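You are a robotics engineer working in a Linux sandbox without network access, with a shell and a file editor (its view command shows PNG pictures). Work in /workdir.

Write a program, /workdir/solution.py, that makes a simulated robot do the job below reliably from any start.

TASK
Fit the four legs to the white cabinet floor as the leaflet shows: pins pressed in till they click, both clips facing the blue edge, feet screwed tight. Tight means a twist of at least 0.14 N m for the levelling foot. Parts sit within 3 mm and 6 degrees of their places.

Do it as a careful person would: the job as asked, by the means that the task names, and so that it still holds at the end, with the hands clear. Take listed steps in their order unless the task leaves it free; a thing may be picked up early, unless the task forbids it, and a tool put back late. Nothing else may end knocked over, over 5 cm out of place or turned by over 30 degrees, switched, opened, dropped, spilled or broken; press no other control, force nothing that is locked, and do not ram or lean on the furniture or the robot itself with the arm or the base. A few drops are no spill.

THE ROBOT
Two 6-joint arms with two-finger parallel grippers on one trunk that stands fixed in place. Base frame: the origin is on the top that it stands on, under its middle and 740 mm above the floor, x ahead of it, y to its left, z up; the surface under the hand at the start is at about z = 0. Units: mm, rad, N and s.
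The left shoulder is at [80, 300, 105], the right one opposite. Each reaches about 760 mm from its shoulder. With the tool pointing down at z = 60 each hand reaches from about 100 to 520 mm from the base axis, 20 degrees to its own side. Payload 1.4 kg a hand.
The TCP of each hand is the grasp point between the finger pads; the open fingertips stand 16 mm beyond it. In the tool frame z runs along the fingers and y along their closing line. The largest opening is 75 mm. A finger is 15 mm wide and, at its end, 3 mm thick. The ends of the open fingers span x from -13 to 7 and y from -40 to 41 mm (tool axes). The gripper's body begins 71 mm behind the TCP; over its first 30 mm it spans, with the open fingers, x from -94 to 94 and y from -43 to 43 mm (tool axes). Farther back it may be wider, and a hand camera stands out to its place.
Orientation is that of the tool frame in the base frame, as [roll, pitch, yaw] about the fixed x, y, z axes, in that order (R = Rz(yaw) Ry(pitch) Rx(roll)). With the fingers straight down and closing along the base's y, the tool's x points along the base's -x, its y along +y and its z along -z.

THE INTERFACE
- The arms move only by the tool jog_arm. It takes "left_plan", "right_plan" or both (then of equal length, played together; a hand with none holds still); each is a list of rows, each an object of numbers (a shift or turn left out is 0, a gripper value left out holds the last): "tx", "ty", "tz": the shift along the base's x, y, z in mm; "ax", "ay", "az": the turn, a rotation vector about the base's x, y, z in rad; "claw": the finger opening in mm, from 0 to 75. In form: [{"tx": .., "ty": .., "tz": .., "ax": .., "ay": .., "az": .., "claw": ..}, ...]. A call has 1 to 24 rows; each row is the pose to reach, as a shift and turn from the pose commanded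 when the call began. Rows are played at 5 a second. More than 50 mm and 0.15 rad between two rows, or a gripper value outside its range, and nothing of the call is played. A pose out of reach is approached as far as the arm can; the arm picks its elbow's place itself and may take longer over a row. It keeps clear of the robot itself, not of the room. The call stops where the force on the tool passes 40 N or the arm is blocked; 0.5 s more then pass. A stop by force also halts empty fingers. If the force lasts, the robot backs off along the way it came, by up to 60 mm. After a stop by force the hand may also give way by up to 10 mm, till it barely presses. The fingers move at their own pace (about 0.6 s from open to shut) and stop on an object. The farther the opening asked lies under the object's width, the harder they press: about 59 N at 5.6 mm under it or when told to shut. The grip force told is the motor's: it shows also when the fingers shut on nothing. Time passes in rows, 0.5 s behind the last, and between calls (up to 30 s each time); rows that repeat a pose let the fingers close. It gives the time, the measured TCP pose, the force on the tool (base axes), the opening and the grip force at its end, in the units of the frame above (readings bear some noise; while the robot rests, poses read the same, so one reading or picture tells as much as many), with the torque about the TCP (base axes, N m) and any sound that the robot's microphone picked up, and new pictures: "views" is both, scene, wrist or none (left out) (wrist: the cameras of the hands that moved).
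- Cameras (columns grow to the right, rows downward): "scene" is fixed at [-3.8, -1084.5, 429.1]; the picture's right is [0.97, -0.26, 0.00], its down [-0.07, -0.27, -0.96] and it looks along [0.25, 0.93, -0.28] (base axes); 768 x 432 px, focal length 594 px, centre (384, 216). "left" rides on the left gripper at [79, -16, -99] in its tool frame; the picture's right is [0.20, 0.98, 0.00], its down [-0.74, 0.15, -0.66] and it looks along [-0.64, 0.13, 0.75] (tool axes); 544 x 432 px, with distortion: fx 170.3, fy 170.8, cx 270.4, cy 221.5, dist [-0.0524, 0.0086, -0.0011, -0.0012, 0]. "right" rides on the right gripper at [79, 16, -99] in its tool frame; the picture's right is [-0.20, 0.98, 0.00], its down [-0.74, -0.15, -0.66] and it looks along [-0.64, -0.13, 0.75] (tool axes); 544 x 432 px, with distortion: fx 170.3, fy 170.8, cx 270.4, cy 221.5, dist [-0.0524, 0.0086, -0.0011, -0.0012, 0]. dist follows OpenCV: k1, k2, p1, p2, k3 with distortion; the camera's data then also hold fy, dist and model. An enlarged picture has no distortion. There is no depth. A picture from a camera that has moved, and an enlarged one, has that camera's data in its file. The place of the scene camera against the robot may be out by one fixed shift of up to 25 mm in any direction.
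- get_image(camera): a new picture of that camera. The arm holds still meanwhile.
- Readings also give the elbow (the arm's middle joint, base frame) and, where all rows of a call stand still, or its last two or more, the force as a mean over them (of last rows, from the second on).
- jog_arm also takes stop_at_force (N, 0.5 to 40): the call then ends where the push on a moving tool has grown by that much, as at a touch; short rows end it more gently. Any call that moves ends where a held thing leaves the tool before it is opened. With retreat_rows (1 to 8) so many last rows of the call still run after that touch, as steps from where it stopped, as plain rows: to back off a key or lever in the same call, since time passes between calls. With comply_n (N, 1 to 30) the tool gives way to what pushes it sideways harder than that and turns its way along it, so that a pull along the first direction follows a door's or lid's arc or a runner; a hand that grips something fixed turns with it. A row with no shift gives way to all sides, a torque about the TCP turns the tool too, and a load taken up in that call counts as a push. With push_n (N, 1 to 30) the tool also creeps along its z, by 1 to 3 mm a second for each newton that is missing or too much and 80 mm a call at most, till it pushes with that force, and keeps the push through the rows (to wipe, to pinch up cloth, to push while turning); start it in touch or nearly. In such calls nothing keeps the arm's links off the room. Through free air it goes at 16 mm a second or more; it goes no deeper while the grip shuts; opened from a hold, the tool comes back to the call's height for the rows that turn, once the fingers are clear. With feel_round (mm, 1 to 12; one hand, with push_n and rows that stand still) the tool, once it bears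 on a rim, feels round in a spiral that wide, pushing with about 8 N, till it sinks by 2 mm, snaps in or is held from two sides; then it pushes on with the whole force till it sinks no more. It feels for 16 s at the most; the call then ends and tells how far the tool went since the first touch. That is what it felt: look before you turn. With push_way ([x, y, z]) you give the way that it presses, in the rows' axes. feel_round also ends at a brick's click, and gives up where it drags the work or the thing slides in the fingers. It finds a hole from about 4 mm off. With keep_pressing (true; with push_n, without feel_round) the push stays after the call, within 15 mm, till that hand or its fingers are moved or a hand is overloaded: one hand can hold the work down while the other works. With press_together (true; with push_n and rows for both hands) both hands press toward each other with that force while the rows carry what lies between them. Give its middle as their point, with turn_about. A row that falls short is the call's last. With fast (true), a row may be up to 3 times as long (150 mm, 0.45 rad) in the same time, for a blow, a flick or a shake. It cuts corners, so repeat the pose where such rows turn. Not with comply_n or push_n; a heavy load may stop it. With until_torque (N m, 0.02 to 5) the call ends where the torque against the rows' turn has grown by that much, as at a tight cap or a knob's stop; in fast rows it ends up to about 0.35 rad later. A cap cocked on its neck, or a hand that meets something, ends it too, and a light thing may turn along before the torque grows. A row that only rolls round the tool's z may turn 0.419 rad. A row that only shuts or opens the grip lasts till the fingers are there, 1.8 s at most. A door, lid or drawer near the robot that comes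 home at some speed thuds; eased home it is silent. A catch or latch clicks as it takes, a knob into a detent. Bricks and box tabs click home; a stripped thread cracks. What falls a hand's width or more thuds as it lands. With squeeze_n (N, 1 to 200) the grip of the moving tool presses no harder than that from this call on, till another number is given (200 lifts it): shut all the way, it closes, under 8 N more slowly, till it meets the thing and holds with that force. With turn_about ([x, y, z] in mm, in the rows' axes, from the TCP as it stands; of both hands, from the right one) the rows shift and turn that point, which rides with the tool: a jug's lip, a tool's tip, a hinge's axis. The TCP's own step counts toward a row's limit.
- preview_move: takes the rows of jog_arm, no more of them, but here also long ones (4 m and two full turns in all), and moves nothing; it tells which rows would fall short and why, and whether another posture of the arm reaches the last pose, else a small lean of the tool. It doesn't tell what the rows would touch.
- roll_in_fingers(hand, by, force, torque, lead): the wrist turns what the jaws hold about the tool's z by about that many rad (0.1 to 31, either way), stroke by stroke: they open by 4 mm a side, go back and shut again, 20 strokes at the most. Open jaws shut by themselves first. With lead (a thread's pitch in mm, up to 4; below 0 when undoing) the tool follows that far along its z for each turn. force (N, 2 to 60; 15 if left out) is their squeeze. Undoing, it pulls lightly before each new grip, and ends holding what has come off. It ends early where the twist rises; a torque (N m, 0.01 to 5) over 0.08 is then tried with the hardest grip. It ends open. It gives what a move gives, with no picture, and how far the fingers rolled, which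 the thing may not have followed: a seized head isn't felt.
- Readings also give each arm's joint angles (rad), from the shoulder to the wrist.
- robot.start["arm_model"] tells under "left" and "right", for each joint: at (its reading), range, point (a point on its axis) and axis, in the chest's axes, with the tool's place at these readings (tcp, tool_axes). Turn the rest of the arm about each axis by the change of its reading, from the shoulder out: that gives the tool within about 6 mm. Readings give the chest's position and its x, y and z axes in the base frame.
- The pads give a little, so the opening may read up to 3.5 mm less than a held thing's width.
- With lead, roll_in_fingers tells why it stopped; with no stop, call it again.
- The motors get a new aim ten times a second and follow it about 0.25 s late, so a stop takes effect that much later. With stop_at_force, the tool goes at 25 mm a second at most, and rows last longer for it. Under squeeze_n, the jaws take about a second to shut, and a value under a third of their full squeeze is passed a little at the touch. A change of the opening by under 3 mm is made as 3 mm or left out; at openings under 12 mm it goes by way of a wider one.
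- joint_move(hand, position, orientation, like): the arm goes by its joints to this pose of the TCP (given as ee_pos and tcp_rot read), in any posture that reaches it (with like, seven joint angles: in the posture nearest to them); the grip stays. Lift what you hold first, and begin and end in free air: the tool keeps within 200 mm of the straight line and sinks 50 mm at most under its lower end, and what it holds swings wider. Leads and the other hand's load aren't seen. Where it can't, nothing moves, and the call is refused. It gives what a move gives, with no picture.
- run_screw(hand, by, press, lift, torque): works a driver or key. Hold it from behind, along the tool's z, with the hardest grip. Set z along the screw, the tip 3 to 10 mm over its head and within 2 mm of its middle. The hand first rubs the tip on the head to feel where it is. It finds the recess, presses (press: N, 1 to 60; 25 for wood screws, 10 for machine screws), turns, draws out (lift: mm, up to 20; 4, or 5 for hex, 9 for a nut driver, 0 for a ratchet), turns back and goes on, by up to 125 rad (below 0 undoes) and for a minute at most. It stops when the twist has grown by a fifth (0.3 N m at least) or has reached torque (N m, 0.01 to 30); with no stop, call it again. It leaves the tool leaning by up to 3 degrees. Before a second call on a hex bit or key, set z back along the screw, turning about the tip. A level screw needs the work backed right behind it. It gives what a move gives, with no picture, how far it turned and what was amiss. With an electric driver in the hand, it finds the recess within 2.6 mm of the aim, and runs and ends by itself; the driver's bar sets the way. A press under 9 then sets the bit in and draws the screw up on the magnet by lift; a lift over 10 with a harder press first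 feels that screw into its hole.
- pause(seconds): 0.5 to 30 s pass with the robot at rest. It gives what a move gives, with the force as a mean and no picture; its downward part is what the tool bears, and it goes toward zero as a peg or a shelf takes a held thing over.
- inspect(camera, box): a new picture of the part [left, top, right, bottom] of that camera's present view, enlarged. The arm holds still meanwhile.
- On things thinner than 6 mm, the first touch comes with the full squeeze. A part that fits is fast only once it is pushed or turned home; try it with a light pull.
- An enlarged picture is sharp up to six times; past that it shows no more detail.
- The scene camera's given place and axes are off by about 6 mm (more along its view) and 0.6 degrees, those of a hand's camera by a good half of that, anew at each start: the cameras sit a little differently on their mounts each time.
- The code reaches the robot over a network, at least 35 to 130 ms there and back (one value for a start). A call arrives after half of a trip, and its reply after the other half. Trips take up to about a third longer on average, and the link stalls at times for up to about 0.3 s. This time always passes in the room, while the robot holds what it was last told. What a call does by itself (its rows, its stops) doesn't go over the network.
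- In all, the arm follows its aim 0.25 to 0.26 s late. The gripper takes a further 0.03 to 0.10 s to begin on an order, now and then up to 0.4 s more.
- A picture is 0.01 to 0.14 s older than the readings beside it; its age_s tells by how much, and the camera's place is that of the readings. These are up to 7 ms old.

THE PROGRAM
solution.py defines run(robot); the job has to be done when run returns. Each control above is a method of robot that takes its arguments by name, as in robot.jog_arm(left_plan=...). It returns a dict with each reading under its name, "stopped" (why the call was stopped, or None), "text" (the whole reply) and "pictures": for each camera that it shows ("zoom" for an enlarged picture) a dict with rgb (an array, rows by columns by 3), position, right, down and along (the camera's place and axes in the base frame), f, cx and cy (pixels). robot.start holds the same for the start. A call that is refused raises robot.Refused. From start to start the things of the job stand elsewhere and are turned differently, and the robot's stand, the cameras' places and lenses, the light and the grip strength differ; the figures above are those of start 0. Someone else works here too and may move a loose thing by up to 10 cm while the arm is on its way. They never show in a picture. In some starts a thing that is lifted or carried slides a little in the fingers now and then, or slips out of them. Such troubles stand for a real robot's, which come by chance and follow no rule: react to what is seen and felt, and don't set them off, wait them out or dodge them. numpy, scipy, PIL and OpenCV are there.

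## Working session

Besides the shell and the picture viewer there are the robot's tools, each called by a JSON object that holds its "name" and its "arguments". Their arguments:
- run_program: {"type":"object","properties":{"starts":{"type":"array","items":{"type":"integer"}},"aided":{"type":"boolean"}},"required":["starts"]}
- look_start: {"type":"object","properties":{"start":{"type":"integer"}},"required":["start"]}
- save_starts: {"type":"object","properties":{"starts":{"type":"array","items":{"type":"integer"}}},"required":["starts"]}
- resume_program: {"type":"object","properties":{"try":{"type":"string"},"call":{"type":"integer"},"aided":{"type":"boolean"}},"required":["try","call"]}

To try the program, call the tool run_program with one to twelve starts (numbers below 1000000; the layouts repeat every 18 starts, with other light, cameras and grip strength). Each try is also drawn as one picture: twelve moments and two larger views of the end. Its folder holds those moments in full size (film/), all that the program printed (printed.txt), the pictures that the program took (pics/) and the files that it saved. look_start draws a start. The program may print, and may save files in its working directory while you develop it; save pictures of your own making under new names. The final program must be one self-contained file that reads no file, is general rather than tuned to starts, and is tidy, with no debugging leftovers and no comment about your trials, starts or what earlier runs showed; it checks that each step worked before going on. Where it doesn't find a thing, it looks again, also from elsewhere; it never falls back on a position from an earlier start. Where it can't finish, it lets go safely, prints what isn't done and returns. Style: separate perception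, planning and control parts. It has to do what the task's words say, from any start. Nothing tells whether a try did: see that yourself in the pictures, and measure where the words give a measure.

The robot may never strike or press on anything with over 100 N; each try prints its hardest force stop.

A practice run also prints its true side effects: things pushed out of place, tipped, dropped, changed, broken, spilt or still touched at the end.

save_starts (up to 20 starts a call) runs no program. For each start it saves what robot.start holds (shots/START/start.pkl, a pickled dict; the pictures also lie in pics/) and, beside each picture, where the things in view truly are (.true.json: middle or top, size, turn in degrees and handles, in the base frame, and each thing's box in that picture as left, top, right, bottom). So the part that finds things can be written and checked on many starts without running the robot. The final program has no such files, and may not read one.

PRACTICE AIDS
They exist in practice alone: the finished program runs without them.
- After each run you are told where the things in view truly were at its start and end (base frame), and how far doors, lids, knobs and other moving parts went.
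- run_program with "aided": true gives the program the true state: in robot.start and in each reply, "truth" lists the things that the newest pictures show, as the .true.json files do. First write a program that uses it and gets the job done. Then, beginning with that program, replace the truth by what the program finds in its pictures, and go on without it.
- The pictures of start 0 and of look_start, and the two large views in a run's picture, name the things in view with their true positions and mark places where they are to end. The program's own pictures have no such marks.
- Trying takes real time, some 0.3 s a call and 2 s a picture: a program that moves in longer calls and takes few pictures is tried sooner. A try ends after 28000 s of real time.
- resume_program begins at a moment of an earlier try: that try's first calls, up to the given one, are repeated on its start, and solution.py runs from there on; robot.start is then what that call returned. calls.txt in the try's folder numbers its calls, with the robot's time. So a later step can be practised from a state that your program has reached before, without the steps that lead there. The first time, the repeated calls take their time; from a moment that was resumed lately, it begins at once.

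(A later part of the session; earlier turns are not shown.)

{"name": "run_program", "arguments": {"starts": [396,397,398,400,401,402,404,405,409,410,412,413], "aided": true}}

```text
start 396: the program ran to its end; ended at 1290 s after 770 calls; force stops 0; side effects: none; picture: runs/032_start396/film.png
truly, at the start (base frame, mm): cabinet floor middle [307.0, 57.0, 9.0], turned -90.0 degrees; leg socket middle [178.0, 241.0, 18.0], turned -75.0 degrees; leg tube middle [371.0, 272.0, 40.0], turned -110.0 degrees; toe kick clip middle [258.0, -152.0, 7.0], turned -82.0 degrees; leg socket middle [214.0, 330.0, 18.0], turned -75.0 degrees; leg tube middle [362.0, 368.0, 40.0], turned -80.0 degrees; toe kick clip middle [253.0, -272.0, 7.0], turned -98.0 degrees; leg socket middle [287.0, 235.0, 18.0], turned -92.0 degrees; leg tube middle [430.0, 234.0, 40.0], turned -117.0 degrees; leg socket middle [292.0, 356.0, 18.0], turned -94.0 degrees; leg tube middle [423.0, 324.0, 40.0], turned -96.0 degrees; locking pin middle [195.0, -116.0, 27.0], turned -90.0 degrees; levelling foot middle [346.0, -141.0, 19.0], turned -110.0 degrees; locking pin middle [195.0, -162.0, 27.0], turned -90.0 degrees; levelling foot middle [346.0, -265.0, 19.0], turned -90.0 degrees; locking pin middle [195.0, -208.0, 27.0], turned -90.0 degrees
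truly, at the end (base frame, mm): cabinet floor middle [307.0, 57.0, 9.0], turned -90.0 degrees; leg socket middle [223.0, -28.0, 25.0], turned -160.0 degrees; toe kick clip middle [220.0, 142.0, 49.0], turned -88.0 degrees; leg socket middle [223.0, 142.0, 25.0], turned -91.0 degrees; leg tube middle [224.0, 142.0, 63.0], turned -151.0 degrees; toe kick clip middle [219.0, -28.0, 49.0], turned -90.0 degrees; leg socket middle [393.0, -29.0, 25.0], turned 23.0 degrees; leg tube middle [393.0, -29.0, 63.0], turned 173.0 degrees; leg socket middle [393.0, 141.0, 25.0], turned -68.0 degrees; leg tube middle [392.0, 141.0, 63.0], turned 108.0 degrees; levelling foot middle [392.0, 141.0, 98.0], turned -118.0 degrees; levelling foot middle [223.0, -28.0, 98.0], turned -59.0 degrees; levelling foot middle [224.0, 142.0, 98.0], turned -62.0 degrees; levelling foot middle [393.0, -29.0, 98.0], turned -95.0 degrees; red pipe middle [205.0, -363.0, 41.0], turned -90.0 degrees; blue pipe middle [255.0, -363.0, 41.0], turned -90.0 degrees
All four legs are fitted.

start 397: the program ran to its end; ended at 1189 s after 724 calls; force stops 0; side effects: none; picture: runs/032_start397/film.png
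truly, at the start (base frame, mm): cabinet floor middle [262.0, 300.0, 9.0], turned -90.0 degrees; leg socket middle [55.0, 469.0, 18.0], turned -101.0 degrees; leg tube middle [303.0, 545.0, 40.0], turned -83.0 degrees; toe kick clip middle [212.0, 120.0, 7.0], turned -99.0 degrees; leg socket middle [135.0, 561.0, 18.0], turned -78.0 degrees; leg tube middle [321.0, 601.0, 40.0], turned -92.0 degrees; toe kick clip middle [217.0, 34.0, 7.0], turned -102.0 degrees; leg socket middle [226.0, 510.0, 18.0], turned -78.0 degrees; leg tube middle [315.0, 491.0, 40.0], turned -89.0 degrees; leg tube middle [445.0, 613.0, 40.0], turned -97.0 degrees; locking pin middle [145.0, 134.0, 27.0], turned -90.0 degrees; levelling foot middle [303.0, 120.0, 19.0], turned -92.0 degrees; locking pin middle [145.0, 88.0, 27.0], turned -90.0 degrees; levelling foot middle [301.0, -2.0, 19.0], turned -62.0 degrees; locking pin middle [145.0, 42.0, 27.0], turned -90.0 degrees; levelling foot middle [373.0, 118.0, 19.0], turned -87.0 degrees
truly, at the end (base frame, mm): cabinet floor middle [261.0, 300.0, 9.0], turned -90.0 degrees; leg socket middle [176.0, 215.0, 25.0], turned -75.0 degrees; leg tube middle [176.0, 215.0, 63.0], turned -179.0 degrees; toe kick clip middle [173.0, 384.0, 49.0], turned -87.0 degrees; leg socket middle [178.0, 385.0, 25.0], turned -111.0 degrees; leg tube middle [178.0, 384.0, 63.0], turned -174.0 degrees; toe kick clip middle [171.0, 214.0, 49.0], turned -90.0 degrees; leg socket middle [347.0, 214.0, 25.0], turned 170.0 degrees; leg tube middle [347.0, 383.0, 63.0], turned -63.0 degrees; leg socket middle [348.0, 384.0, 25.0], turned 87.0 degrees; leg tube middle [346.0, 213.0, 63.0], turned 140.0 degrees; levelling foot middle [347.0, 383.0, 98.0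], turned -76.0 degrees; levelling foot middle [176.0, 215.0, 98.0], turned -50.0 degrees; levelling foot middle [346.0, 213.0, 98.0], turned 159.0 degrees; levelling foot middle [178.0, 384.0, 98.0], turned 14.0 degrees; knurled nut middle [232.0, -185.0, 12.0], turned -90.0 degrees
All four legs are fitted.

start 398: the program ran to its end; ended at 1154 s after 719 calls; force stops 0; side effects: none; picture: runs/032_start398/film.png
truly, at the start (base frame, mm): cabinet floor middle [292.0, 420.0, 9.0], turned -89.0 degrees; leg socket middle [59.0, 483.0, 18.0], turned -79.0 degrees; leg tube middle [315.0, 611.0, 40.0], turned -96.0 degrees; toe kick clip middle [204.0, 227.0, 7.0], turned -90.0 degrees; leg socket middle [43.0, 568.0, 18.0], turned -101.0 degrees; leg tube middle [447.0, 671.0, 40.0], turned -61.0 degrees; toe kick clip middle [218.0, 160.0, 7.0], turned -70.0 degrees; leg tube middle [388.0, 597.0, 40.0], turned -93.0 degrees; leg socket middle [177.0, 704.0, 18.0], turned -91.0 degrees; leg tube middle [352.0, 735.0, 40.0], turned -99.0 degrees; locking pin middle [145.0, 234.0, 27.0], turned -90.0 degrees; levelling foot middle [302.0, 239.0, 19.0], turned -86.0 degrees; locking pin middle [145.0, 188.0, 27.0], turned -90.0 degrees; levelling foot middle [296.0, 158.0, 19.0], turned -107.0 degrees; locking pin middle [145.0, 142.0, 27.0], turned -90.0 degrees; levelling foot middle [386.0, 221.0, 19.0], turned -102.0 degrees
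truly, at the end (base frame, mm): cabinet floor middle [292.0, 420.0, 9.0], turned -89.0 degrees; leg socket middle [210.0, 333.0, 25.0], turned -172.0 degrees; leg tube middle [206.0, 502.0, 63.0], turned 127.0 degrees; toe kick clip middle [207.0, 333.0, 49.0], turned -90.0 degrees; leg socket middle [207.0, 503.0, 25.0], turned -143.0 degrees; leg tube middle [379.0, 336.0, 63.0], turned 129.0 degrees; toe kick clip middle [202.0, 503.0, 49.0], turned -89.0 degrees; leg socket middle [380.0, 336.0, 25.0], turned -171.0 degrees; leg tube middle [377.0, 506.0, 63.0], turned -142.0 degrees; leg socket middle [377.0, 506.0, 25.0], turned -107.0 degrees; leg tube middle [211.0, 333.0, 63.0], turned 151.0 degrees; levelling foot middle [206.0, 502.0, 98.0], turned 25.0 degrees; levelling foot middle [211.0, 333.0, 98.0], turned -131.0 degrees; levelling foot middle [379.0, 336.0, 98.0], turned 139.0 degrees; levelling foot middle [377.0, 506.0, 98.0], turned -71.0 degrees; cabinet leg leaflet middle [546.0, 410.0, 133.0], turned -90.0 degrees
All four legs are fitted.

start 400: the program ran to its end; ended at 1169 s after 710 calls; force stops 0; side effects: none; picture: runs/032_start400/film.png
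truly, at the start (base frame, mm): cabinet floor middle [296.0, 358.0, 9.0], turned -88.0 degrees; leg socket middle [101.0, 461.0, 18.0], turned -66.0 degrees; leg tube middle [368.0, 578.0, 40.0], turned -103.0 degrees; toe kick clip middle [272.0, 177.0, 7.0], turned -96.0 degrees; leg socket middle [132.0, 628.0, 18.0], turned -61.0 degrees; leg tube middle [367.0, 671.0, 40.0], turned -98.0 degrees; toe kick clip middle [270.0, 85.0, 7.0], turned -90.0 degrees; leg socket middle [238.0, 560.0, 18.0], turned -70.0 degrees; leg tube middle [447.0, 550.0, 40.0], turned -74.0 degrees; leg socket middle [256.0, 645.0, 18.0], turned -121.0 degrees; leg tube middle [440.0, 617.0, 40.0], turned -96.0 degrees; locking pin middle [195.0, 184.0, 27.0], turned -90.0 degrees; levelling foot middle [356.0, 169.0, 19.0], turned -101.0 degrees; locking pin middle [195.0, 138.0, 27.0], turned -90.0 degrees; levelling foot middle [342.0, 63.0, 19.0], turned -96.0 degrees; locking pin middle [195.0, 92.0, 27.0], turned -90.0 degrees
truly, at the end (base frame, mm): cabinet floor middle [295.0, 358.0, 9.0], turned -89.0 degrees; leg socket middle [213.0, 270.0, 25.0], turned -158.0 degrees; leg tube middle [210.0, 440.0, 63.0], turned -34.0 degrees; toe kick clip middle [206.0, 440.0, 49.0], turned -87.0 degrees; leg socket middle [210.0, 440.0, 25.0], turned -28.0 degrees; leg tube middle [213.0, 270.0, 63.0], turned 157.0 degrees; toe kick clip middle [208.0, 270.0, 49.0], turned -88.0 degrees; leg socket middle [383.0, 274.0, 25.0], turned -127.0 degrees; leg tube middle [383.0, 274.0, 63.0], turned -149.0 degrees; leg socket middle [379.0, 445.0, 25.0], turned -62.0 degrees; leg tube middle [379.0, 444.0, 63.0], turned -158.0 degrees; levelling foot middle [210.0, 440.0, 98.0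], turned -44.0 degrees; levelling foot middle [213.0, 270.0, 98.0], turned -114.0 degrees; levelling foot middle [383.0, 274.0, 98.0], turned -121.0 degrees; levelling foot middle [379.0, 444.0, 98.0], turned -82.0 degrees; knurled nut middle [210.0, -135.0, 12.0], turned -90.0 degrees
All four legs are fitted.

start 401: the program ran to its end; ended at 1637 s after 962 calls; force stops 0; side effects: none; picture: runs/032_start401/film.png
truly, at the start (base frame, mm): cabinet floor middle [273.0, 64.0, 9.0], turned -87.0 degrees; leg socket middle [181.0, 268.0, 18.0], turned -93.0 degrees; leg tube middle [383.0, 278.0, 40.0], turned -82.0 degrees; toe kick clip middle [272.0, -148.0, 7.0], turned -84.0 degrees; leg socket middle [208.0, 358.0, 18.0], turned -61.0 degrees; leg tube middle [379.0, 338.0, 40.0], turned -98.0 degrees; toe kick clip middle [318.0, -274.0, 7.0], turned -107.0 degrees; leg socket middle [301.0, 266.0, 18.0], turned -104.0 degrees; leg tube middle [444.0, 282.0, 40.0], turned -101.0 degrees; leg socket middle [298.0, 348.0, 18.0], turned -97.0 degrees; leg tube middle [435.0, 371.0, 40.0], turned -78.0 degrees; levelling foot middle [359.0, -126.0, 19.0], turned -89.0 degrees; locking pin middle [195.0, -162.0, 27.0], turned -90.0 degrees; levelling foot middle [348.0, -198.0, 19.0], turned -92.0 degrees; locking pin middle [195.0, -208.0, 27.0], turned -90.0 degrees; levelling foot middle [454.0, -151.0, 19.0], turned -119.0 degrees
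truly, at the end (base frame, mm): cabinet floor middle [272.0, 64.0, 9.0], turned -87.0 degrees; leg socket middle [183.0, 144.0, 25.0], turned -170.0 degrees; leg tube middle [195.0, -27.0, 63.0], turned 69.0 degrees; toe kick clip middle [177.0, 143.0, 49.0], turned -87.0 degrees; leg socket middle [194.0, -26.0, 25.0], turned -111.0 degrees; leg tube middle [182.0, 143.0, 63.0], turned 137.0 degrees; toe kick clip middle [191.0, -27.0, 49.0], turned -86.0 degrees; leg socket middle [363.0, -17.0, 25.0], turned -31.0 degrees; leg tube middle [363.0, -17.0, 63.0], turned -151.0 degrees; leg socket middle [353.0, 153.0, 25.0], turned -26.0 degrees; leg tube middle [352.0, 153.0, 63.0], turned -176.0 degrees; levelling foot middle [352.0, 153.0, 98.0], turned -70.0 degrees; levelling foot middle [195.0, -27.0, 98.0], turned 125.0 degrees; levelling foot middle [363.0, -17.0, 98.0], turned -111.0 degrees; levelling foot middle [182.0, 143.0, 98.0], turned -51.0 degrees; red pipe middle [205.0, -363.0, 41.0], turned -90.0 degrees
All four legs are fitted.

start 402: the program ran to its end; ended at 1182 s after 702 calls; force stops 0; side effects: none; picture: runs/032_start402/film.png
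truly, at the start (base frame, mm): cabinet floor middle [316.0, 366.0, 9.0], turned -86.0 degrees; leg socket middle [96.0, 473.0, 18.0], turned -51.0 degrees; leg tube middle [351.0, 552.0, 40.0], turned -86.0 degrees; toe kick clip middle [263.0, 139.0, 7.0], turned -93.0 degrees; leg socket middle [114.0, 611.0, 18.0], turned -72.0 degrees; leg tube middle [358.0, 615.0, 40.0], turned -90.0 degrees; toe kick clip middle [254.0, 62.0, 7.0], turned -89.0 degrees; leg socket middle [221.0, 580.0, 18.0], turned -77.0 degrees; leg tube middle [433.0, 584.0, 40.0], turned -111.0 degrees; leg socket middle [275.0, 666.0, 18.0], turned -90.0 degrees; leg tube middle [416.0, 673.0, 40.0], turned -82.0 degrees; locking pin middle [195.0, 184.0, 27.0], turned -90.0 degrees; levelling foot middle [356.0, 146.0, 19.0], turned -90.0 degrees; locking pin middle [195.0, 138.0, 27.0], turned -90.0 degrees; levelling foot middle [338.0, 56.0, 19.0], turned -98.0 degrees; levelling foot middle [425.0, 177.0, 19.0], turned -88.0 degrees
truly, at the end (base frame, mm): cabinet floor middle [315.0, 365.0, 9.0], turned -86.0 degrees; leg socket middle [238.0, 274.0, 25.0], turned -136.0 degrees; leg tube middle [239.0, 274.0, 63.0], turned 161.0 degrees; toe kick clip middle [220.0, 443.0, 49.0], turned -85.0 degrees; leg socket middle [225.0, 444.0, 25.0], turned -120.0 degrees; leg tube middle [225.0, 443.0, 63.0], turned 148.0 degrees; toe kick clip middle [235.0, 273.0, 49.0], turned -83.0 degrees; leg socket middle [407.0, 287.0, 25.0], turned -135.0 degrees; leg tube middle [407.0, 286.0, 63.0], turned -174.0 degrees; leg socket middle [395.0, 456.0, 25.0], turned -158.0 degrees; leg tube middle [395.0, 455.0, 63.0], turned -126.0 degrees; levelling foot middle [225.0, 443.0, 98.0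], turned -46.0 degrees; levelling foot middle [239.0, 274.0, 98.0], turned -76.0 degrees; levelling foot middle [395.0, 455.0, 98.0], turned 47.0 degrees; levelling foot middle [407.0, 286.0, 98.0], turned -95.0 degrees; knurled nut middle [210.0, -135.0, 12.0], turned -90.0 degrees
All four legs are fitted.

start 404: the program ran to its end; ended at 1283 s after 806 calls; force stops 0; side effects: none; picture: runs/032_start404/film.png
truly, at the start (base frame, mm): cabinet floor middle [313.0, 369.0, 9.0], turned -89.0 degrees; leg socket middle [91.0, 520.0, 18.0], turned -81.0 degrees; leg tube middle [366.0, 569.0, 40.0], turned -82.0 degrees; toe kick clip middle [276.0, 189.0, 7.0], turned -98.0 degrees; leg socket middle [108.0, 600.0, 18.0], turned -90.0 degrees; leg tube middle [378.0, 651.0, 40.0], turned -75.0 degrees; toe kick clip middle [275.0, 44.0, 7.0], turned -84.0 degrees; leg tube middle [484.0, 563.0, 40.0], turned -106.0 degrees; leg tube middle [563.0, 578.0, 40.0], turned -103.0 degrees; locking pin middle [195.0, 184.0, 27.0], turned -90.0 degrees; levelling foot middle [356.0, 155.0, 19.0], turned -93.0 degrees; locking pin middle [195.0, 138.0, 27.0], turned -90.0 degrees; levelling foot middle [356.0, 53.0, 19.0], turned -93.0 degrees; locking pin middle [195.0, 92.0, 27.0], turned -90.0 degrees; levelling foot middle [425.0, 154.0, 19.0], turned -91.0 degrees; locking pin middle [195.0, 46.0, 27.0], turned -90.0 degrees
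truly, at the end (base frame, mm): cabinet floor middle [313.0, 369.0, 9.0], turned -89.0 degrees; leg socket middle [229.0, 282.0, 25.0], turned -172.0 degrees; leg tube middle [228.0, 451.0, 63.0], turned 169.0 degrees; toe kick clip middle [224.0, 282.0, 49.0], turned -87.0 degrees; leg socket middle [227.0, 452.0, 25.0], turned -132.0 degrees; leg tube middle [229.0, 282.0, 63.0], turned -179.0 degrees; toe kick clip middle [222.0, 451.0, 49.0], turned -89.0 degrees; leg socket middle [400.0, 285.0, 25.0], turned -167.0 degrees; leg tube middle [398.0, 454.0, 63.0], turned -137.0 degrees; leg socket middle [398.0, 455.0, 25.0], turned -159.0 degrees; leg tube middle [399.0, 284.0, 63.0], turned -143.0 degrees; levelling foot middle [228.0, 451.0, 98.0], turned -48.0 degrees; levelling foot middle [229.0, 282.0, 98.0], turned -104.0 degrees; levelling foot middle [398.0, 454.0, 98.0], turned -68.0 degrees; levelling foot middle [399.0, 284.0, 98.0], turned -87.0 degrees; knurled nut middle [210.0, -135.0, 12.0], turned -90.0 degrees
All four legs are fitted.

start 405: the program ran to its end; ended at 947 s after 555 calls; force stops 0; side effects: none; picture: runs/032_start405/film.png
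truly, at the start (base frame, mm): cabinet floor middle [316.0, 162.0, 9.0], turned -98.0 degrees; leg socket middle [150.0, 371.0, 18.0], turned -83.0 degrees; leg tube middle [372.0, 372.0, 40.0], turned -100.0 degrees; toe kick clip middle [265.0, -35.0, 7.0], turned -93.0 degrees; leg socket middle [156.0, 459.0, 18.0], turned -74.0 degrees; leg tube middle [366.0, 463.0, 40.0], turned -83.0 degrees; toe kick clip middle [260.0, -143.0, 7.0], turned -103.0 degrees; leg socket middle [290.0, 367.0, 18.0], turned -82.0 degrees; leg tube middle [452.0, 368.0, 40.0], turned -125.0 degrees; leg socket middle [247.0, 438.0, 18.0], turned -88.0 degrees; leg tube middle [445.0, 468.0, 40.0], turned -74.0 degrees; locking pin middle [195.0, -16.0, 27.0], turned -90.0 degrees; levelling foot middle [343.0, -44.0, 19.0], turned -97.0 degrees; locking pin middle [195.0, -62.0, 27.0], turned -90.0 degrees; levelling foot middle [346.0, -124.0, 19.0], turned -75.0 degrees; locking pin middle [195.0, -108.0, 27.0], turned -90.0 degrees
truly, at the end (base frame, mm): cabinet floor middle [317.0, 162.0, 9.0], turned -98.0 degrees; leg socket middle [221.0, 90.0, 25.0], turned -120.0 degrees; toe kick clip middle [239.0, 259.0, 49.0], turned -95.0 degrees; leg socket middle [245.0, 258.0, 25.0], turned -51.0 degrees; leg tube middle [245.0, 258.0, 63.0], turned -68.0 degrees; toe kick clip middle [339.0, -177.0, 7.0], turned -102.0 degrees; leg socket middle [414.0, 234.0, 25.0], turned -31.0 degrees; leg tube middle [414.0, 233.0, 63.0], turned -152.0 degrees; leg socket middle [390.0, 66.0, 25.0], turned 163.0 degrees; leg tube middle [391.0, 66.0, 63.0], turned -112.0 degrees; levelling foot middle [343.0, -44.0, 19.0], turned -97.0 degrees; levelling foot middle [346.0, -124.0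, 19.0], turned -75.0 degrees; levelling foot middle [431.0, -44.0, 19.0], turned -74.0 degrees; levelling foot middle [494.0, -126.0, 19.0], turned -99.0 degrees; knurled nut middle [210.0, -335.0, 12.0], turned -90.0 degrees; knurled nut middle [282.0, -335.0, 12.0], turned -90.0 degrees
Stopped: a clip is gone from its place
Not done: fit the clip of leg 1, fit the foot of leg 4, fit the foot of leg 3, fit the foot of leg 2, fit the foot of leg 1, straighten the clip of leg 1, straighten the clip of leg 2

start 409: the program ran to its end; ended at 1232 s after 732 calls; force stops 0; side effects: none; picture: runs/032_start409/film.png
truly, at the start (base frame, mm): cabinet floor middle [288.0, 58.0, 9.0], turned -94.0 degrees; leg socket middle [216.0, 262.0, 18.0], turned -91.0 degrees; leg tube middle [354.0, 266.0, 40.0], turned -88.0 degrees; toe kick clip middle [277.0, -143.0, 7.0], turned -72.0 degrees; leg socket middle [206.0, 353.0, 18.0], turned -81.0 degrees; leg tube middle [367.0, 330.0, 40.0], turned -92.0 degrees; toe kick clip middle [257.0, -241.0, 7.0], turned -96.0 degrees; leg socket middle [289.0, 250.0, 18.0], turned -94.0 degrees; leg tube middle [443.0, 240.0, 40.0], turned -107.0 degrees; leg socket middle [282.0, 356.0, 18.0], turned -83.0 degrees; leg tube middle [440.0, 301.0, 40.0], turned -60.0 degrees; locking pin middle [195.0, -116.0, 27.0], turned -90.0 degrees; levelling foot middle [359.0, -155.0, 19.0], turned -92.0 degrees; locking pin middle [195.0, -162.0, 27.0], turned -90.0 degrees; levelling foot middle [344.0, -244.0, 19.0], turned -74.0 degrees; locking pin middle [195.0, -208.0, 27.0], turned -90.0 degrees
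truly, at the end (base frame, mm): cabinet floor middle [287.0, 58.0, 9.0], turned -94.0 degrees; leg socket middle [210.0, 149.0, 25.0], turned -137.0 degrees; toe kick clip middle [204.0, 150.0, 49.0], turned -92.0 degrees; leg socket middle [197.0, -20.0, 25.0], turned -122.0 degrees; leg tube middle [209.0, 149.0, 63.0], turned -173.0 degrees; toe kick clip middle [192.0, -20.0, 49.0], turned -93.0 degrees; leg socket middle [367.0, -34.0, 25.0], turned -132.0 degrees; leg tube middle [379.0, 136.0, 63.0], turned 16.0 degrees; leg socket middle [379.0, 136.0, 25.0], turned -5.0 degrees; leg tube middle [367.0, -34.0, 63.0], turned -131.0 degrees; levelling foot middle [379.0, 136.0, 98.0], turned -76.0 degrees; levelling foot middle [197.0, -21.0, 98.0], turned -126.0 degrees; levelling foot middle [367.0, -34.0, 98.0], turned -89.0 degrees; levelling foot middle [209.0, 149.0, 98.0], turned -20.0 degrees; red pipe middle [205.0, -363.0, 41.0], turned -90.0 degrees; blue pipe middle [255.0, -363.0, 41.0], turned -90.0 degrees
All four legs are fitted.

start 410: the program ran to its end; ended at 1178 s after 733 calls; force stops 0; side effects: none; picture: runs/032_start410/film.png
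truly, at the start (base frame, mm): cabinet floor middle [287.0, 259.0, 9.0], turned -96.0 degrees; leg socket middle [171.0, 465.0, 18.0], turned -102.0 degrees; leg tube middle [358.0, 462.0, 40.0], turned -66.0 degrees; toe kick clip middle [279.0, 41.0, 7.0], turned -84.0 degrees; leg socket middle [86.0, 463.0, 18.0], turned -74.0 degrees; leg tube middle [380.0, 561.0, 40.0], turned -86.0 degrees; toe kick clip middle [257.0, -53.0, 7.0], turned -96.0 degrees; leg socket middle [269.0, 469.0, 18.0], turned -102.0 degrees; leg tube middle [433.0, 453.0, 40.0], turned -106.0 degrees; leg socket middle [232.0, 564.0, 18.0], turned -71.0 degrees; leg tube middle [521.0, 524.0, 40.0], turned -123.0 degrees; locking pin middle [195.0, 84.0, 27.0], turned -90.0 degrees; levelling foot middle [357.0, 47.0, 19.0], turned -78.0 degrees; locking pin middle [195.0, 38.0, 27.0], turned -90.0 degrees; levelling foot middle [341.0, -59.0, 19.0], turned -90.0 degrees; locking pin middle [195.0, -8.0, 27.0], turned -90.0 degrees
truly, at the end (base frame, mm): cabinet floor middle [287.0, 257.0, 9.0], turned -96.0 degrees; leg socket middle [212.0, 350.0, 25.0], turned -133.0 degrees; leg tube middle [196.0, 181.0, 63.0], turned -172.0 degrees; toe kick clip middle [207.0, 350.0, 49.0], turned -96.0 degrees; leg socket middle [195.0, 181.0, 25.0], turned 131.0 degrees; leg tube middle [212.0, 349.0, 63.0], turned -77.0 degrees; toe kick clip middle [192.0, 181.0, 49.0], turned -92.0 degrees; leg socket middle [364.0, 164.0, 25.0], turned 179.0 degrees; leg tube middle [381.0, 332.0, 63.0], turned -125.0 degrees; leg socket middle [381.0, 333.0, 25.0], turned -1.0 degrees; leg tube middle [363.0, 163.0, 63.0], turned 157.0 degrees; levelling foot middle [363.0, 163.0, 98.0], turned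 174.0 degrees; levelling foot middle [196.0, 181.0, 98.0], turned -89.0 degrees; levelling foot middle [381.0, 332.0, 98.0], turned -62.0 degrees; levelling foot middle [212.0, 349.0, 98.0], turned -65.0 degrees; knurled nut middle [210.0, -235.0, 12.0], turned -90.0 degrees
All four legs are fitted.

start 412: the program ran to its end; ended at 1338 s after 818 calls; force stops 0; side effects: none; picture: runs/032_start412/film.png
truly, at the start (base frame, mm): cabinet floor middle [305.0, 68.0, 9.0], turned -84.0 degrees; leg socket middle [199.0, 274.0, 18.0], turned -91.0 degrees; leg tube middle [361.0, 292.0, 40.0], turned -92.0 degrees; toe kick clip middle [256.0, -144.0, 7.0], turned -87.0 degrees; leg socket middle [199.0, 365.0, 18.0], turned -97.0 degrees; leg tube middle [501.0, 221.0, 40.0], turned -88.0 degrees; toe kick clip middle [276.0, -248.0, 7.0], turned -83.0 degrees; leg socket middle [287.0, 266.0, 18.0], turned -94.0 degrees; leg tube middle [443.0, 280.0, 40.0], turned -91.0 degrees; leg socket middle [295.0, 342.0, 18.0], turned -108.0 degrees; leg tube middle [528.0, 327.0, 40.0], turned -99.0 degrees; locking pin middle [195.0, -116.0, 27.0], turned -90.0 degrees; levelling foot middle [346.0, -155.0, 19.0], turned -89.0 degrees; locking pin middle [195.0, -162.0, 27.0], turned -90.0 degrees; levelling foot middle [348.0, -273.0, 19.0], turned -96.0 degrees; locking pin middle [195.0, -208.0, 27.0], turned -90.0 degrees
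truly, at the end (base frame, mm): cabinet floor middle [306.0, 68.0, 9.0], turned -84.0 degrees; leg socket middle [213.0, 144.0, 25.0], turned -138.0 degrees; leg tube middle [213.0, 144.0, 63.0], turned -147.0 degrees; toe kick clip middle [208.0, 144.0, 49.0], turned -84.0 degrees; leg socket middle [231.0, -25.0, 25.0], turned -73.0 degrees; leg tube middle [232.0, -26.0, 63.0], turned 172.0 degrees; toe kick clip middle [226.0, -26.0, 49.0], turned -82.0 degrees; leg socket middle [401.0, -7.0, 25.0], turned -63.0 degrees; leg tube middle [382.0, 161.0, 63.0], turned -166.0 degrees; leg socket middle [382.0, 162.0, 25.0], turned -41.0 degrees; leg tube middle [401.0, -7.0, 63.0], turned 40.0 degrees; levelling foot middle [232.0, -26.0, 98.0], turned -67.0 degrees; levelling foot middle [213.0, 144.0, 98.0], turned -31.0 degrees; levelling foot middle [382.0, 161.0, 98.0], turned -108.0 degrees; levelling foot middle [401.0, -7.0, 98.0], turned 140.0 degrees; red pipe middle [205.0, -363.0, 41.0], turned -90.0 degrees
All four legs are fitted.

start 413: the program ran to its end; ended at 1184 s after 728 calls; force stops 0; side effects: none; picture: runs/032_start413/film.png
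truly, at the start (base frame, mm): cabinet floor middle [283.0, 308.0, 9.0], turned -92.0 degrees; leg socket middle [45.0, 454.0, 18.0], turned -90.0 degrees; leg tube middle [308.0, 528.0, 40.0], turned -68.0 degrees; toe kick clip middle [222.0, 129.0, 7.0], turned -87.0 degrees; leg socket middle [96.0, 567.0, 18.0], turned -110.0 degrees; leg tube middle [312.0, 601.0, 40.0], turned -104.0 degrees; toe kick clip middle [225.0, 44.0, 7.0], turned -63.0 degrees; leg tube middle [385.0, 515.0, 40.0], turned -98.0 degrees; leg tube middle [397.0, 598.0, 40.0], turned -95.0 degrees; locking pin middle [145.0, 134.0, 27.0], turned -90.0 degrees; levelling foot middle [312.0, 99.0, 19.0], turned -103.0 degrees; locking pin middle [145.0, 88.0, 27.0], turned -90.0 degrees; levelling foot middle [312.0, -14.0, 19.0], turned -103.0 degrees; locking pin middle [145.0, 42.0, 27.0], turned -90.0 degrees; levelling foot middle [440.0, 100.0, 19.0], turned -78.0 degrees; locking pin middle [145.0, -4.0, 27.0], turned -90.0 degrees
truly, at the end (base frame, mm): cabinet floor middle [283.0, 308.0, 9.0], turned -93.0 degrees; leg socket middle [195.0, 226.0, 25.0], turned 136.0 degrees; leg tube middle [195.0, 226.0, 63.0], turned 175.0 degrees; toe kick clip middle [199.0, 396.0, 49.0], turned -92.0 degrees; leg socket middle [203.0, 397.0, 25.0], turned -169.0 degrees; leg tube middle [203.0, 396.0, 63.0], turned 125.0 degrees; toe kick clip middle [189.0, 226.0, 49.0], turned -91.0 degrees; leg socket middle [365.0, 219.0, 25.0], turned 178.0 degrees; leg socket middle [373.0, 389.0, 25.0], turned 84.0 degrees; leg tube middle [373.0, 388.0, 63.0], turned -135.0 degrees; levelling foot middle [203.0, 396.0, 98.0], turned -57.0 degrees; levelling foot middle [195.0, 226.0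, 98.0], turned -114.0 degrees; levelling foot middle [373.0, 388.0, 98.0], turned -48.0 degrees; knurled nut middle [232.0, -185.0, 12.0], turned -90.0 degrees; knurled nut middle [160.0, -185.0, 12.0], turned -90.0 degrees; knurled nut middle [304.0, -185.0, 12.0], turned -90.0 degrees
All four legs are fitted.
```

```bash
cd /workdir; grep -c SETBACK runs/032_start*/out.txt; grep -n SETBACK runs/032_start*/out.txt | cut -c1-170; n=$(grep -n "carry_out fit clip 0" runs/032_start405/out.txt | head -1 | cut -d: -f1); sed -n "$n,\$p" runs/032_start405/out.txt | grep -v "^ *~" | cut -c1-210 | head -150
```

```text
runs/032_start396/out.txt:1
runs/032_start397/out.txt:2
runs/032_start398/out.txt:1
runs/032_start400/out.txt:0
runs/032_start401/out.txt:1
runs/032_start402/out.txt:1
runs/032_start404/out.txt:1
runs/032_start405/out.txt:13
runs/032_start409/out.txt:0
runs/032_start410/out.txt:1
runs/032_start412/out.txt:0
runs/032_start413/out.txt:0
runs/032_start396/out.txt:290:   SETBACK a socket is gone from its place
runs/032_start397/out.txt:251:   SETBACK a socket is gone from its place
runs/032_start397/out.txt:890:   SETBACK a foot is gone from its place
runs/032_start398/out.txt:140:   SETBACK a socket is gone from its place
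runs/032_start401/out.txt:1090:   SETBACK the clip can't be brought to its place as it is held
runs/032_start402/out.txt:676:   SETBACK a foot is gone from its place
runs/032_start404/out.txt:786:   SETBACK a clip is gone from its place
runs/032_start405/out.txt:242:     SETBACK a place can't be looked at
runs/032_start405/out.txt:725:   SETBACK a clip is gone from its place
runs/032_start405/out.txt:791:  SETBACK no hand can get at a clip
runs/032_start405/out.txt:822:   SETBACK a clip is gone from its place
runs/032_start405/out.txt:853:   SETBACK a clip is gone from its place
runs/032_start405/out.txt:885:   SETBACK a clip is gone from its place
runs/032_start405/out.txt:908:  SETBACK no hand can get at a clip
runs/032_start405/out.txt:935:   SETBACK a clip is gone from its place
runs/032_start405/out.txt:962:   SETBACK a clip is gone from its place
runs/032_start405/out.txt:990:   SETBACK a clip is gone from its place
runs/032_start405/out.txt:1009:  SETBACK no hand can get at a clip
runs/032_start405/out.txt:1036:   SETBACK a clip is gone from its place
runs/032_start405/out.txt:1037: SETBACK a clip is gone from its place
runs/032_start410/out.txt:258:   SETBACK the grip on a socket missed
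carry_out fit clip 0 [c450 t739 r1449]
 fetch clip 0 [c450 t739 r1449]
  begin_search clip [ 354.8 -168.6    0.2] [c450 t739 r1450]
   discard_views  [c450 t739 r1450]
  SETBACK no hand can get at a clip
 recover no hand can get at a clip clip [c450 t739 r1450]
  v155 wide [257.  266.9  95.6]y-4
  TRUTH socket[221,90,25]t0y-120 tube[221,90,63]t0y132 clip[239,259,49]t0y-95 socket[245,258,25]t0y-51 tube[245,258,63]t0y-68 clip[339,-177,7]t0y-102 socket[414,234,25]t0y-31 tube[414,233,63]t0y-152 socket[390,
 fetch clip 0 [c451 t739 r1453]
  take_stock  [c451 t739 r1453]
   visit [ 354.8 -168.6    0. ] [c451 t739 r1453]
    look_down_on [ 354.8 -168.6    0. ] [c452 t744 r1457]
     v156 wide [ 352.5 -172.   123.7]y-60
   proposals clip 348,-168 396,-124 220,-340 112,-196 436,-120 444,-216 188,-284 112,-244 168,-320 448,-344 368,-344 388,-168 0.2s
   examine clip [ 348. -168.    0.] [c454 t747 r1463]
    visit [ 348. -168.    0.] [c454 t747 r1463]
     look_down_on [ 348. -168.    0.] [c454 t747 r1463]
      v157 wide [ 346.4 -169.5  122.9]y-60
    v158 clip sup 0.75 n 157 at [ 354.  -167.3   -0.5] y0 d [22.   0.7 -0.5 -0.1  0.1  0. ] 0.3s clip:[339, -177] z[0, 14] t0 y-102
    v159 plate sup 0.79 n 57 at [ 353.8 -167.4   -0.5] y-12 d [-0.2 -0.1  0.   0.2  0.8 -2.1] 0.3s 
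    v160 clip sup 0.66 n 137 at [ 354.  -167.4   -0.7] y-12 d [ 0.2 -0.2 -0.4 -0.1  0.  -0. ] 0.2s clip:[339, -177] z[0, 14] t0 y-102
    v161 plate sup 0.79 n 57 at [ 353.8 -167.5   -0.6] y-12 d [-0.2 -0.2  0.   0.4  0.8 -0. ] 0.3s 
  pick left clip@[ 353.9 -167.2    0.2] lean30q270 [c458 t749 r1471]
   look_down_on [ 353.9 -167.2    0. ] [ 0.9  1.   0.9  1.   1.1 -0.7] [c459 t756 r1476]
    v162 wide [367.7 -99.2 123.7]y-100
   check_surroundings view [c461 t761 r1482]
   v163 clip sup 0.00 n 0 at [ 347.9 -173.2    0.2] y-12 d [-6. -6.  0.  0.  0.  0.] 0.1s clip:[339, -177] z[0, 14] t0 y-102
   begin_search clip [ 353.9 -167.2    0.2] [c463 t762 r1485]
    discard_views  [c463 t762 r1485]
   SETBACK a clip is gone from its place
 recover a clip is gone from its place clip [c463 t762 r1485]
  v164 wide [ 353.1 -143.9   50.6]y-102
  TRUTH socket[221,90,25]t0y-120 tube[221,90,63]t0y132 clip[239,259,49]t0y-95 socket[245,258,25]t0y-51 tube[245,258,63]t0y-68 clip[339,-177,7]t0y-102 socket[414,234,25]t0y-31 tube[414,233,63]t0y-152 socket[390,
 fetch clip 0 [c464 t762 r1486]
  take_stock  [c464 t762 r1486]
   visit [ 353.9 -167.2    0. ] [c464 t762 r1486]
    look_down_on [ 353.9 -167.2    0. ] [c466 t769 r1496]
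     v165 wide [ 355.3 -164.2  124.6]y-40
   proposals clip 356,-168 416,-132 196,-280 220,-340 108,-232 316,-156 448,-340 492,-192 412,16 400,-180 288,-352 176,-320 0.2s
   examine clip [ 356. -168.    0.] [c468 t773 r1502]
    visit [ 356. -168.    0.] [c468 t773 r1502]
     look_down_on [ 356. -168.    0.] [c468 t773 r1502]
      v166 wide [ 356.2 -167.7  125.9]y-40
    v167 clip sup 0.65 n 148 at [ 354.1 -169.    -0.7] y-0 d [ 0.1  1.  -0.7 -0.1  0.1 -0. ] 0.4s clip:[339, -177] z[0, 14] t0 y-102
    v168 plate sup 0.75 n 54 at [ 354.1 -168.9   -0.8] y-12 d [-0.   0.1 -0.  -0.   0.5 -2.4] 0.3s 
    v169 clip sup 0.63 n 141 at [ 354.1 -169.1   -1. ] y-12 d [ 0.1 -0.1 -0.3 -0.2  0.  -0. ] 0.1s clip:[339, -177] z[0, 14] t0 y-102
    v170 plate sup 0.77 n 55 at [ 354. -169.   -1.] y-12 d [-0.1  0.1 -0.   0.2  0.8  0.1] 0.2s 
  pick left clip@[ 354.  -169.     0.2] lean30q270 [c472 t774 r1510]
   look_down_on [ 354. -169.    0.] [ 0.9  1.   0.8  1.   1.1 -0.7] [c473 t780 r1516]
    v171 wide [ 365.9 -103.6  124.9]y-101
   check_surroundings view [c475 t785 r1524]
   v172 clip sup 0.00 n 0 at [ 348.  -175.     0.2] y-12 d [-6. -6.  0.  0.  0.  0.] 0.1s clip:[339, -177] z[0, 14] t0 y-102
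   begin_search clip [ 354.  -169.     0.2] [c477 t787 r1527]
    discard_views  [c477 t787 r1527]
   SETBACK a clip is gone from its place
 recover a clip is gone from its place clip [c477 t787 r1527]
  v173 wide [ 356.  -145.5   51.7]y-102
  TRUTH socket[221,90,25]t0y-120 tube[221,90,63]t0y132 clip[239,259,49]t0y-95 socket[245,258,25]t0y-51 tube[245,258,63]t0y-68 clip[339,-177,7]t0y-102 socket[414,234,25]t0y-31 tube[414,233,63]t0y-152 socket[390,
 fetch clip 0 [c478 t787 r1528]
  take_stock  [c478 t787 r1528]
   visit [ 354. -169.    0.] [c478 t787 r1528]
    look_down_on [ 354. -169.    0.] [c480 t794 r1536]
     v174 wide [ 355.9 -170.9  125. ]y-20
   proposals clip 348,-168 416,-136 216,-328 292,-344 412,16 384,-188 188,-284 488,-152 452,-184 348,16 368,-344 308,-168 0.2s
   examine clip [ 348. -168.    0.] [c482 t798 r1542]
    visit [ 348. -168.    0.] [c482 t798 r1542]
     look_down_on [ 348. -168.    0.] [c482 t798 r1542]
      v175 wide [ 348.4 -168.3  123.6]y-20
    v176 clip sup 0.62 n 152 at [ 354.1 -167.7   -0.5] y0 d [ 6.1  0.3 -0.5 -0.1 -0.   0. ] 0.2s clip:[339, -177] z[0, 14] t0 y-102
    v177 plate sup 0.88 n 63 at [ 354.1 -168.    -0.6] y-12 d [-0.1 -0.3 -0.   0.2  0.1 -2. ] 0.3s 
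    v178 clip sup 0.68 n 167 at [ 354.1 -167.8   -0.5] y-12 d [-0.1  0.   0.2 -0.1  0.1  0. ] 0.2s clip:[339, -177] z[0, 14] t0 y-102
    v179 plate sup 0.87 n 63 at [ 354.1 -167.9   -0.5] y-12 d [-0.  -0.2 -0.   0.1  0.2 -0. ] 0.4s 
  pick left clip@[ 354.1 -167.8    0.2] lean30q270 [c486 t799 r1550]
   look_down_on [ 354.1 -167.8    0. ] [ 0.9  1.   0.9  1.   1.1 -0.7] [c487 t806 r1557]
    v180 wide [ 283.7 -142.4  129.2]y-20
   check_surroundings view [c489 t812 r1566]
    v181 foot sup 0.65 n 151 at [ 354.4 -116.     0.8]  d [ 0.8  1.4  0.8  0.1 -0.2 -0. ] 0.2s foot:[346, -124] z[0, 39] t0 y-75
   v182 clip sup 0.00 n 0 at [ 348.1 -173.8    0.2] y-12 d [-6. -6.  0.  0.  0.  0.] 0.0s clip:[339, -177] z[0, 14] t0 y-102
   begin_search clip [ 354.1 -167.8    0.2] [c492 t816 r1575]
    discard_views  [c492 t816 r1575]
   SETBACK a clip is gone from its place
 recover a clip is gone from its place clip [c492 t816 r1575]
  v183 wide [ 354.4 -144.3   49. ]y-102
  TRUTH socket[221,90,25]t0y-120 tube[221,90,63]t0y132 clip[239,259,49]t0y-95 socket[245,258,25]t0y-51 tube[245,258,63]t0y-68 clip[339,-177,7]t0y-102 socket[414,234,25]t0y-31 tube[414,233,63]t0y-152 socket[390,
 fetch clip 0 [c493 t816 r1576]
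  take_stock  [c493 t816 r1576]
   visit [ 354.1 -167.8    0. ] [c493 t816 r1576]
    look_down_on [ 354.1 -167.8    0. ] [c495 t823 r1581]
     v184 wide [ 354.9 -168.9  126.2]y-20
   proposals clip 348,-168 420,-132 396,-172 216,-336 288,-340 360,-224 196,-284 480,-180 352,16 420,20 316,-268 440,-184 0.2s
   examine clip [ 348. -168.    0.] [c497 t826 r1585]
    visit [ 348. -168.    0.] [c497 t826 r1585]
     look_down_on [ 348. -168.    0.] [c497 t826 r1585]
      v185 wide [ 346.5 -169.7  124. ]y-20
    v186 clip sup 0.66 n 160 at [ 353.8 -168.1   -0.1] y0 d [-6.2  1.9 -0.1 -0.1  0.1  0. ] 0.2s clip:[339, -177] z[0, 14] t0 y-102
    v187 plate sup 0.86 n 62 at [ 353.8 -168.4   -0.1] y-12 d [ 0.  -0.3  0.   0.2 -0.1 -2. ] 0.3s 
    v188 clip sup 0.65 n 158 at [ 353.9 -168.2   -0.4] y-12 d [-0.  -0.  -0.  -0.1  0.1 -0. ] 0.1s clip:[339, -177] z[0, 14] t0 y-102
    v189 plate sup 0.83 n 60 at [ 353.9 -168.4   -0.4] y-12 d [-0.  -0.2  0.   0.4  0.1  0. ] 0.3s 
  begin_search clip [ 354.  -168.2    0.2] [c501 t828 r1592]
   discard_views  [c501 t828 r1592]
  SETBACK no hand can get at a clip
 recover no hand can get at a clip clip [c501 t828 r1592]
  v190 wide [ 346.5 -169.7  124. ]y-20
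  TRUTH socket[221,90,25]t0y-120 tube[221,90,63]t0y132 clip[239,259,49]t0y-95 socket[245,258,25]t0y-51 tube[245,258,63]t0y-68 clip[339,-177,7]t0y-102 socket[414,234,25]t0y-31 tube[414,233,63]t0y-152 socket[390,
 fetch clip 0 [c502 t828 r1595]
  take_stock  [c502 t828 r1595]
   visit [ 354.  -168.2    0. ] [c502 t828 r1595]
    look_down_on [ 354.  -168.2    0. ] [c502 t828 r1595]
     v191 wide [ 353.5 -166.2  127. ]y40
   proposals clip 348,-168 364,-336 436,-332 436,-268 328,-276 300,32 296,-336 244,36 196,44 380,-144 388,-372 308,-168 0.2s
   examine clip [ 348. -168.    0.] [c504 t833 r1599]
    v192 clip sup 0.68 n 166 at [ 353.9 -168.1   -0.2] y-0 d [ 3.9 -0.1 -0.2  0.2  0.1 -0. ] 0.2s clip:[339, -177] z[0, 14] t0 y-102
    v193 plate sup 0.82 n 59 at [ 353.9 -168.1   -0.3] y-12 d [-0.   0.  -0.  -0.   0.4 -2. ] 0.4s 
    v194 clip sup 0.66 n 160 at [ 354.  -168.1   -0.6] y-12 d [ 0.1  0.1 -0.4 -0.1  0.   0. ] 0.1s clip:[339, -177] z[0, 14] t0 y-102
    v195 plate sup 0.83 n 60 at [ 353.9 -168.1   -0.6] y-12 d [-0.1 -0.  -0.   0.1  0.6 -0. ] 0.4s 
  pick left clip@[ 353.9 -168.1    0.2] lean30q270 [c506 t833 r1605]
   look_down_on [ 353.9 -168.1    0. ] [ 0.9  1.   0.9  1.   1.1 -0.7] [c507 t842 r1615]
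    v196 wide [ 297.4 -122.9  124.7]y-40
   check_surroundings view [c509 t847 r1622]
    v197 foot sup 0.74 n 167 at [ 353.8 -116.2    0.7]  d [-0.6 -0.2  0.7 -0.1 -0.1 -0. ] 0.1s foot:[346, -124] z[0, 39] t0 y-75
   v198 clip sup 0.00 n 0 at [ 347.9 -174.1    0.2] y-12 d [-6. -6.  0.  0.  0.  0.] 0.1s clip:[339, -177] z[0, 14] t0 y-102
   begin_search clip [ 353.9 -168.1    0.2] [c512 t851 r1628]
    discard_views  [c512 t851 r1628]
   SETBACK a clip is gone from its place
 recover a clip is gone from its place clip [c512 t851 r1628]
  v199 wide [ 351.5 -146.2   50.9]y-102
  TRUTH socket[221,90,25]t0y-120 tube[221,90,63]t0y132 clip[239,259,49]t0y-95 socket[245,258,25]t0y-51 tube[245,258,63]t0y-68 clip[339,-177,7]t0y-102 socket[414,234,25]t0y-31 tube[414,233,63]t0y-152 socket[390,
 fetch clip 0 [c513 t851 r1629]
  take_stock  [c513 t851 r1629]
   visit [ 353.9 -168.1    0. ] [c513 t851 r1629]
    look_down_on [ 353.9 -168.1    0. ] [c514 t857 r1638]
     v200 wide [ 358.8 -170.6  124.8]y60
   proposals clip 352,-168 360,-332 436,-332 292,28 248,36 192,44 316,-152 212,-116 432,-268 320,-268 208,12 208,-160 0.2s
   examine clip [ 352. -168.    0.] [c516 t861 r1645]
    v201 clip sup 0.71 n 173 at [ 354.6 -168.5   -0.3] y0 d [ 4.6  1.5 -0.3 -0.1  0.1  0. ] 0.2s clip:[339, -177] z[0, 14] t0 y-102
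    v202 plate sup 0.83 n 59 at [ 354.5 -168.6   -0.3] y-12 d [-0.1 -0.1  0.   0.2  0.9 -2. ] 0.4s 
    v203 clip sup 0.69 n 169 at [ 354.7 -168.4   -0.6] y-12 d [ 0.2  0.2 -0.6 -0.1 -0.  -0. ] 0.2s clip:[339, -177] z[0, 14] t0 y-102
    v204 plate sup 0.79 n 57 at [ 354.5 -168.6   -0.6] y-12 d [-0.2 -0.2  0.   0.4  1.2 -0.1] 0.4s 
  pick left clip@[ 354.5 -168.5    0.2] lean30q270 [c518 t861 r1652]
   look_down_on [ 354.5 -168.5    0. ] [ 0.9  1.   0.9  1.   1.1 -0.7] [c519 t869 r1662]
    v205 wide [ 299.3 -123.3  124.4]y-40
   check_surroundings view [c521 t875 r1669]
   v206 clip sup 0.00 n 0 at [ 348.5 -174.5    0.2] y-12 d [-6. -6.  0.  0.  0.  0.] 0.1s clip:[339, -177] z[0, 14] t0 y-102
   begin_search clip [ 354.5 -168.5    0.2] [c523 t878 r1675]
    discard_views  [c523 t878 r1675]
   SETBACK a clip is gone from its place
 recover a clip is gone from its place clip [c523 t878 r1675]
  v207 wide [ 352.9 -145.    52.7]y-102
  TRUTH socket[221,90,25]t0y-120 tube[221,90,63]t0y132 clip[239,259,49]t0y-95 socket[245,258,25]t0y-51 tube[245,258,63]t0y-68 clip[339,-177,7]t0y-102 socket[414,234,25]t0y-31 tube[414,233,63]t0y-152 socket[390,
 fetch clip 0 [c524 t878 r1676]
```

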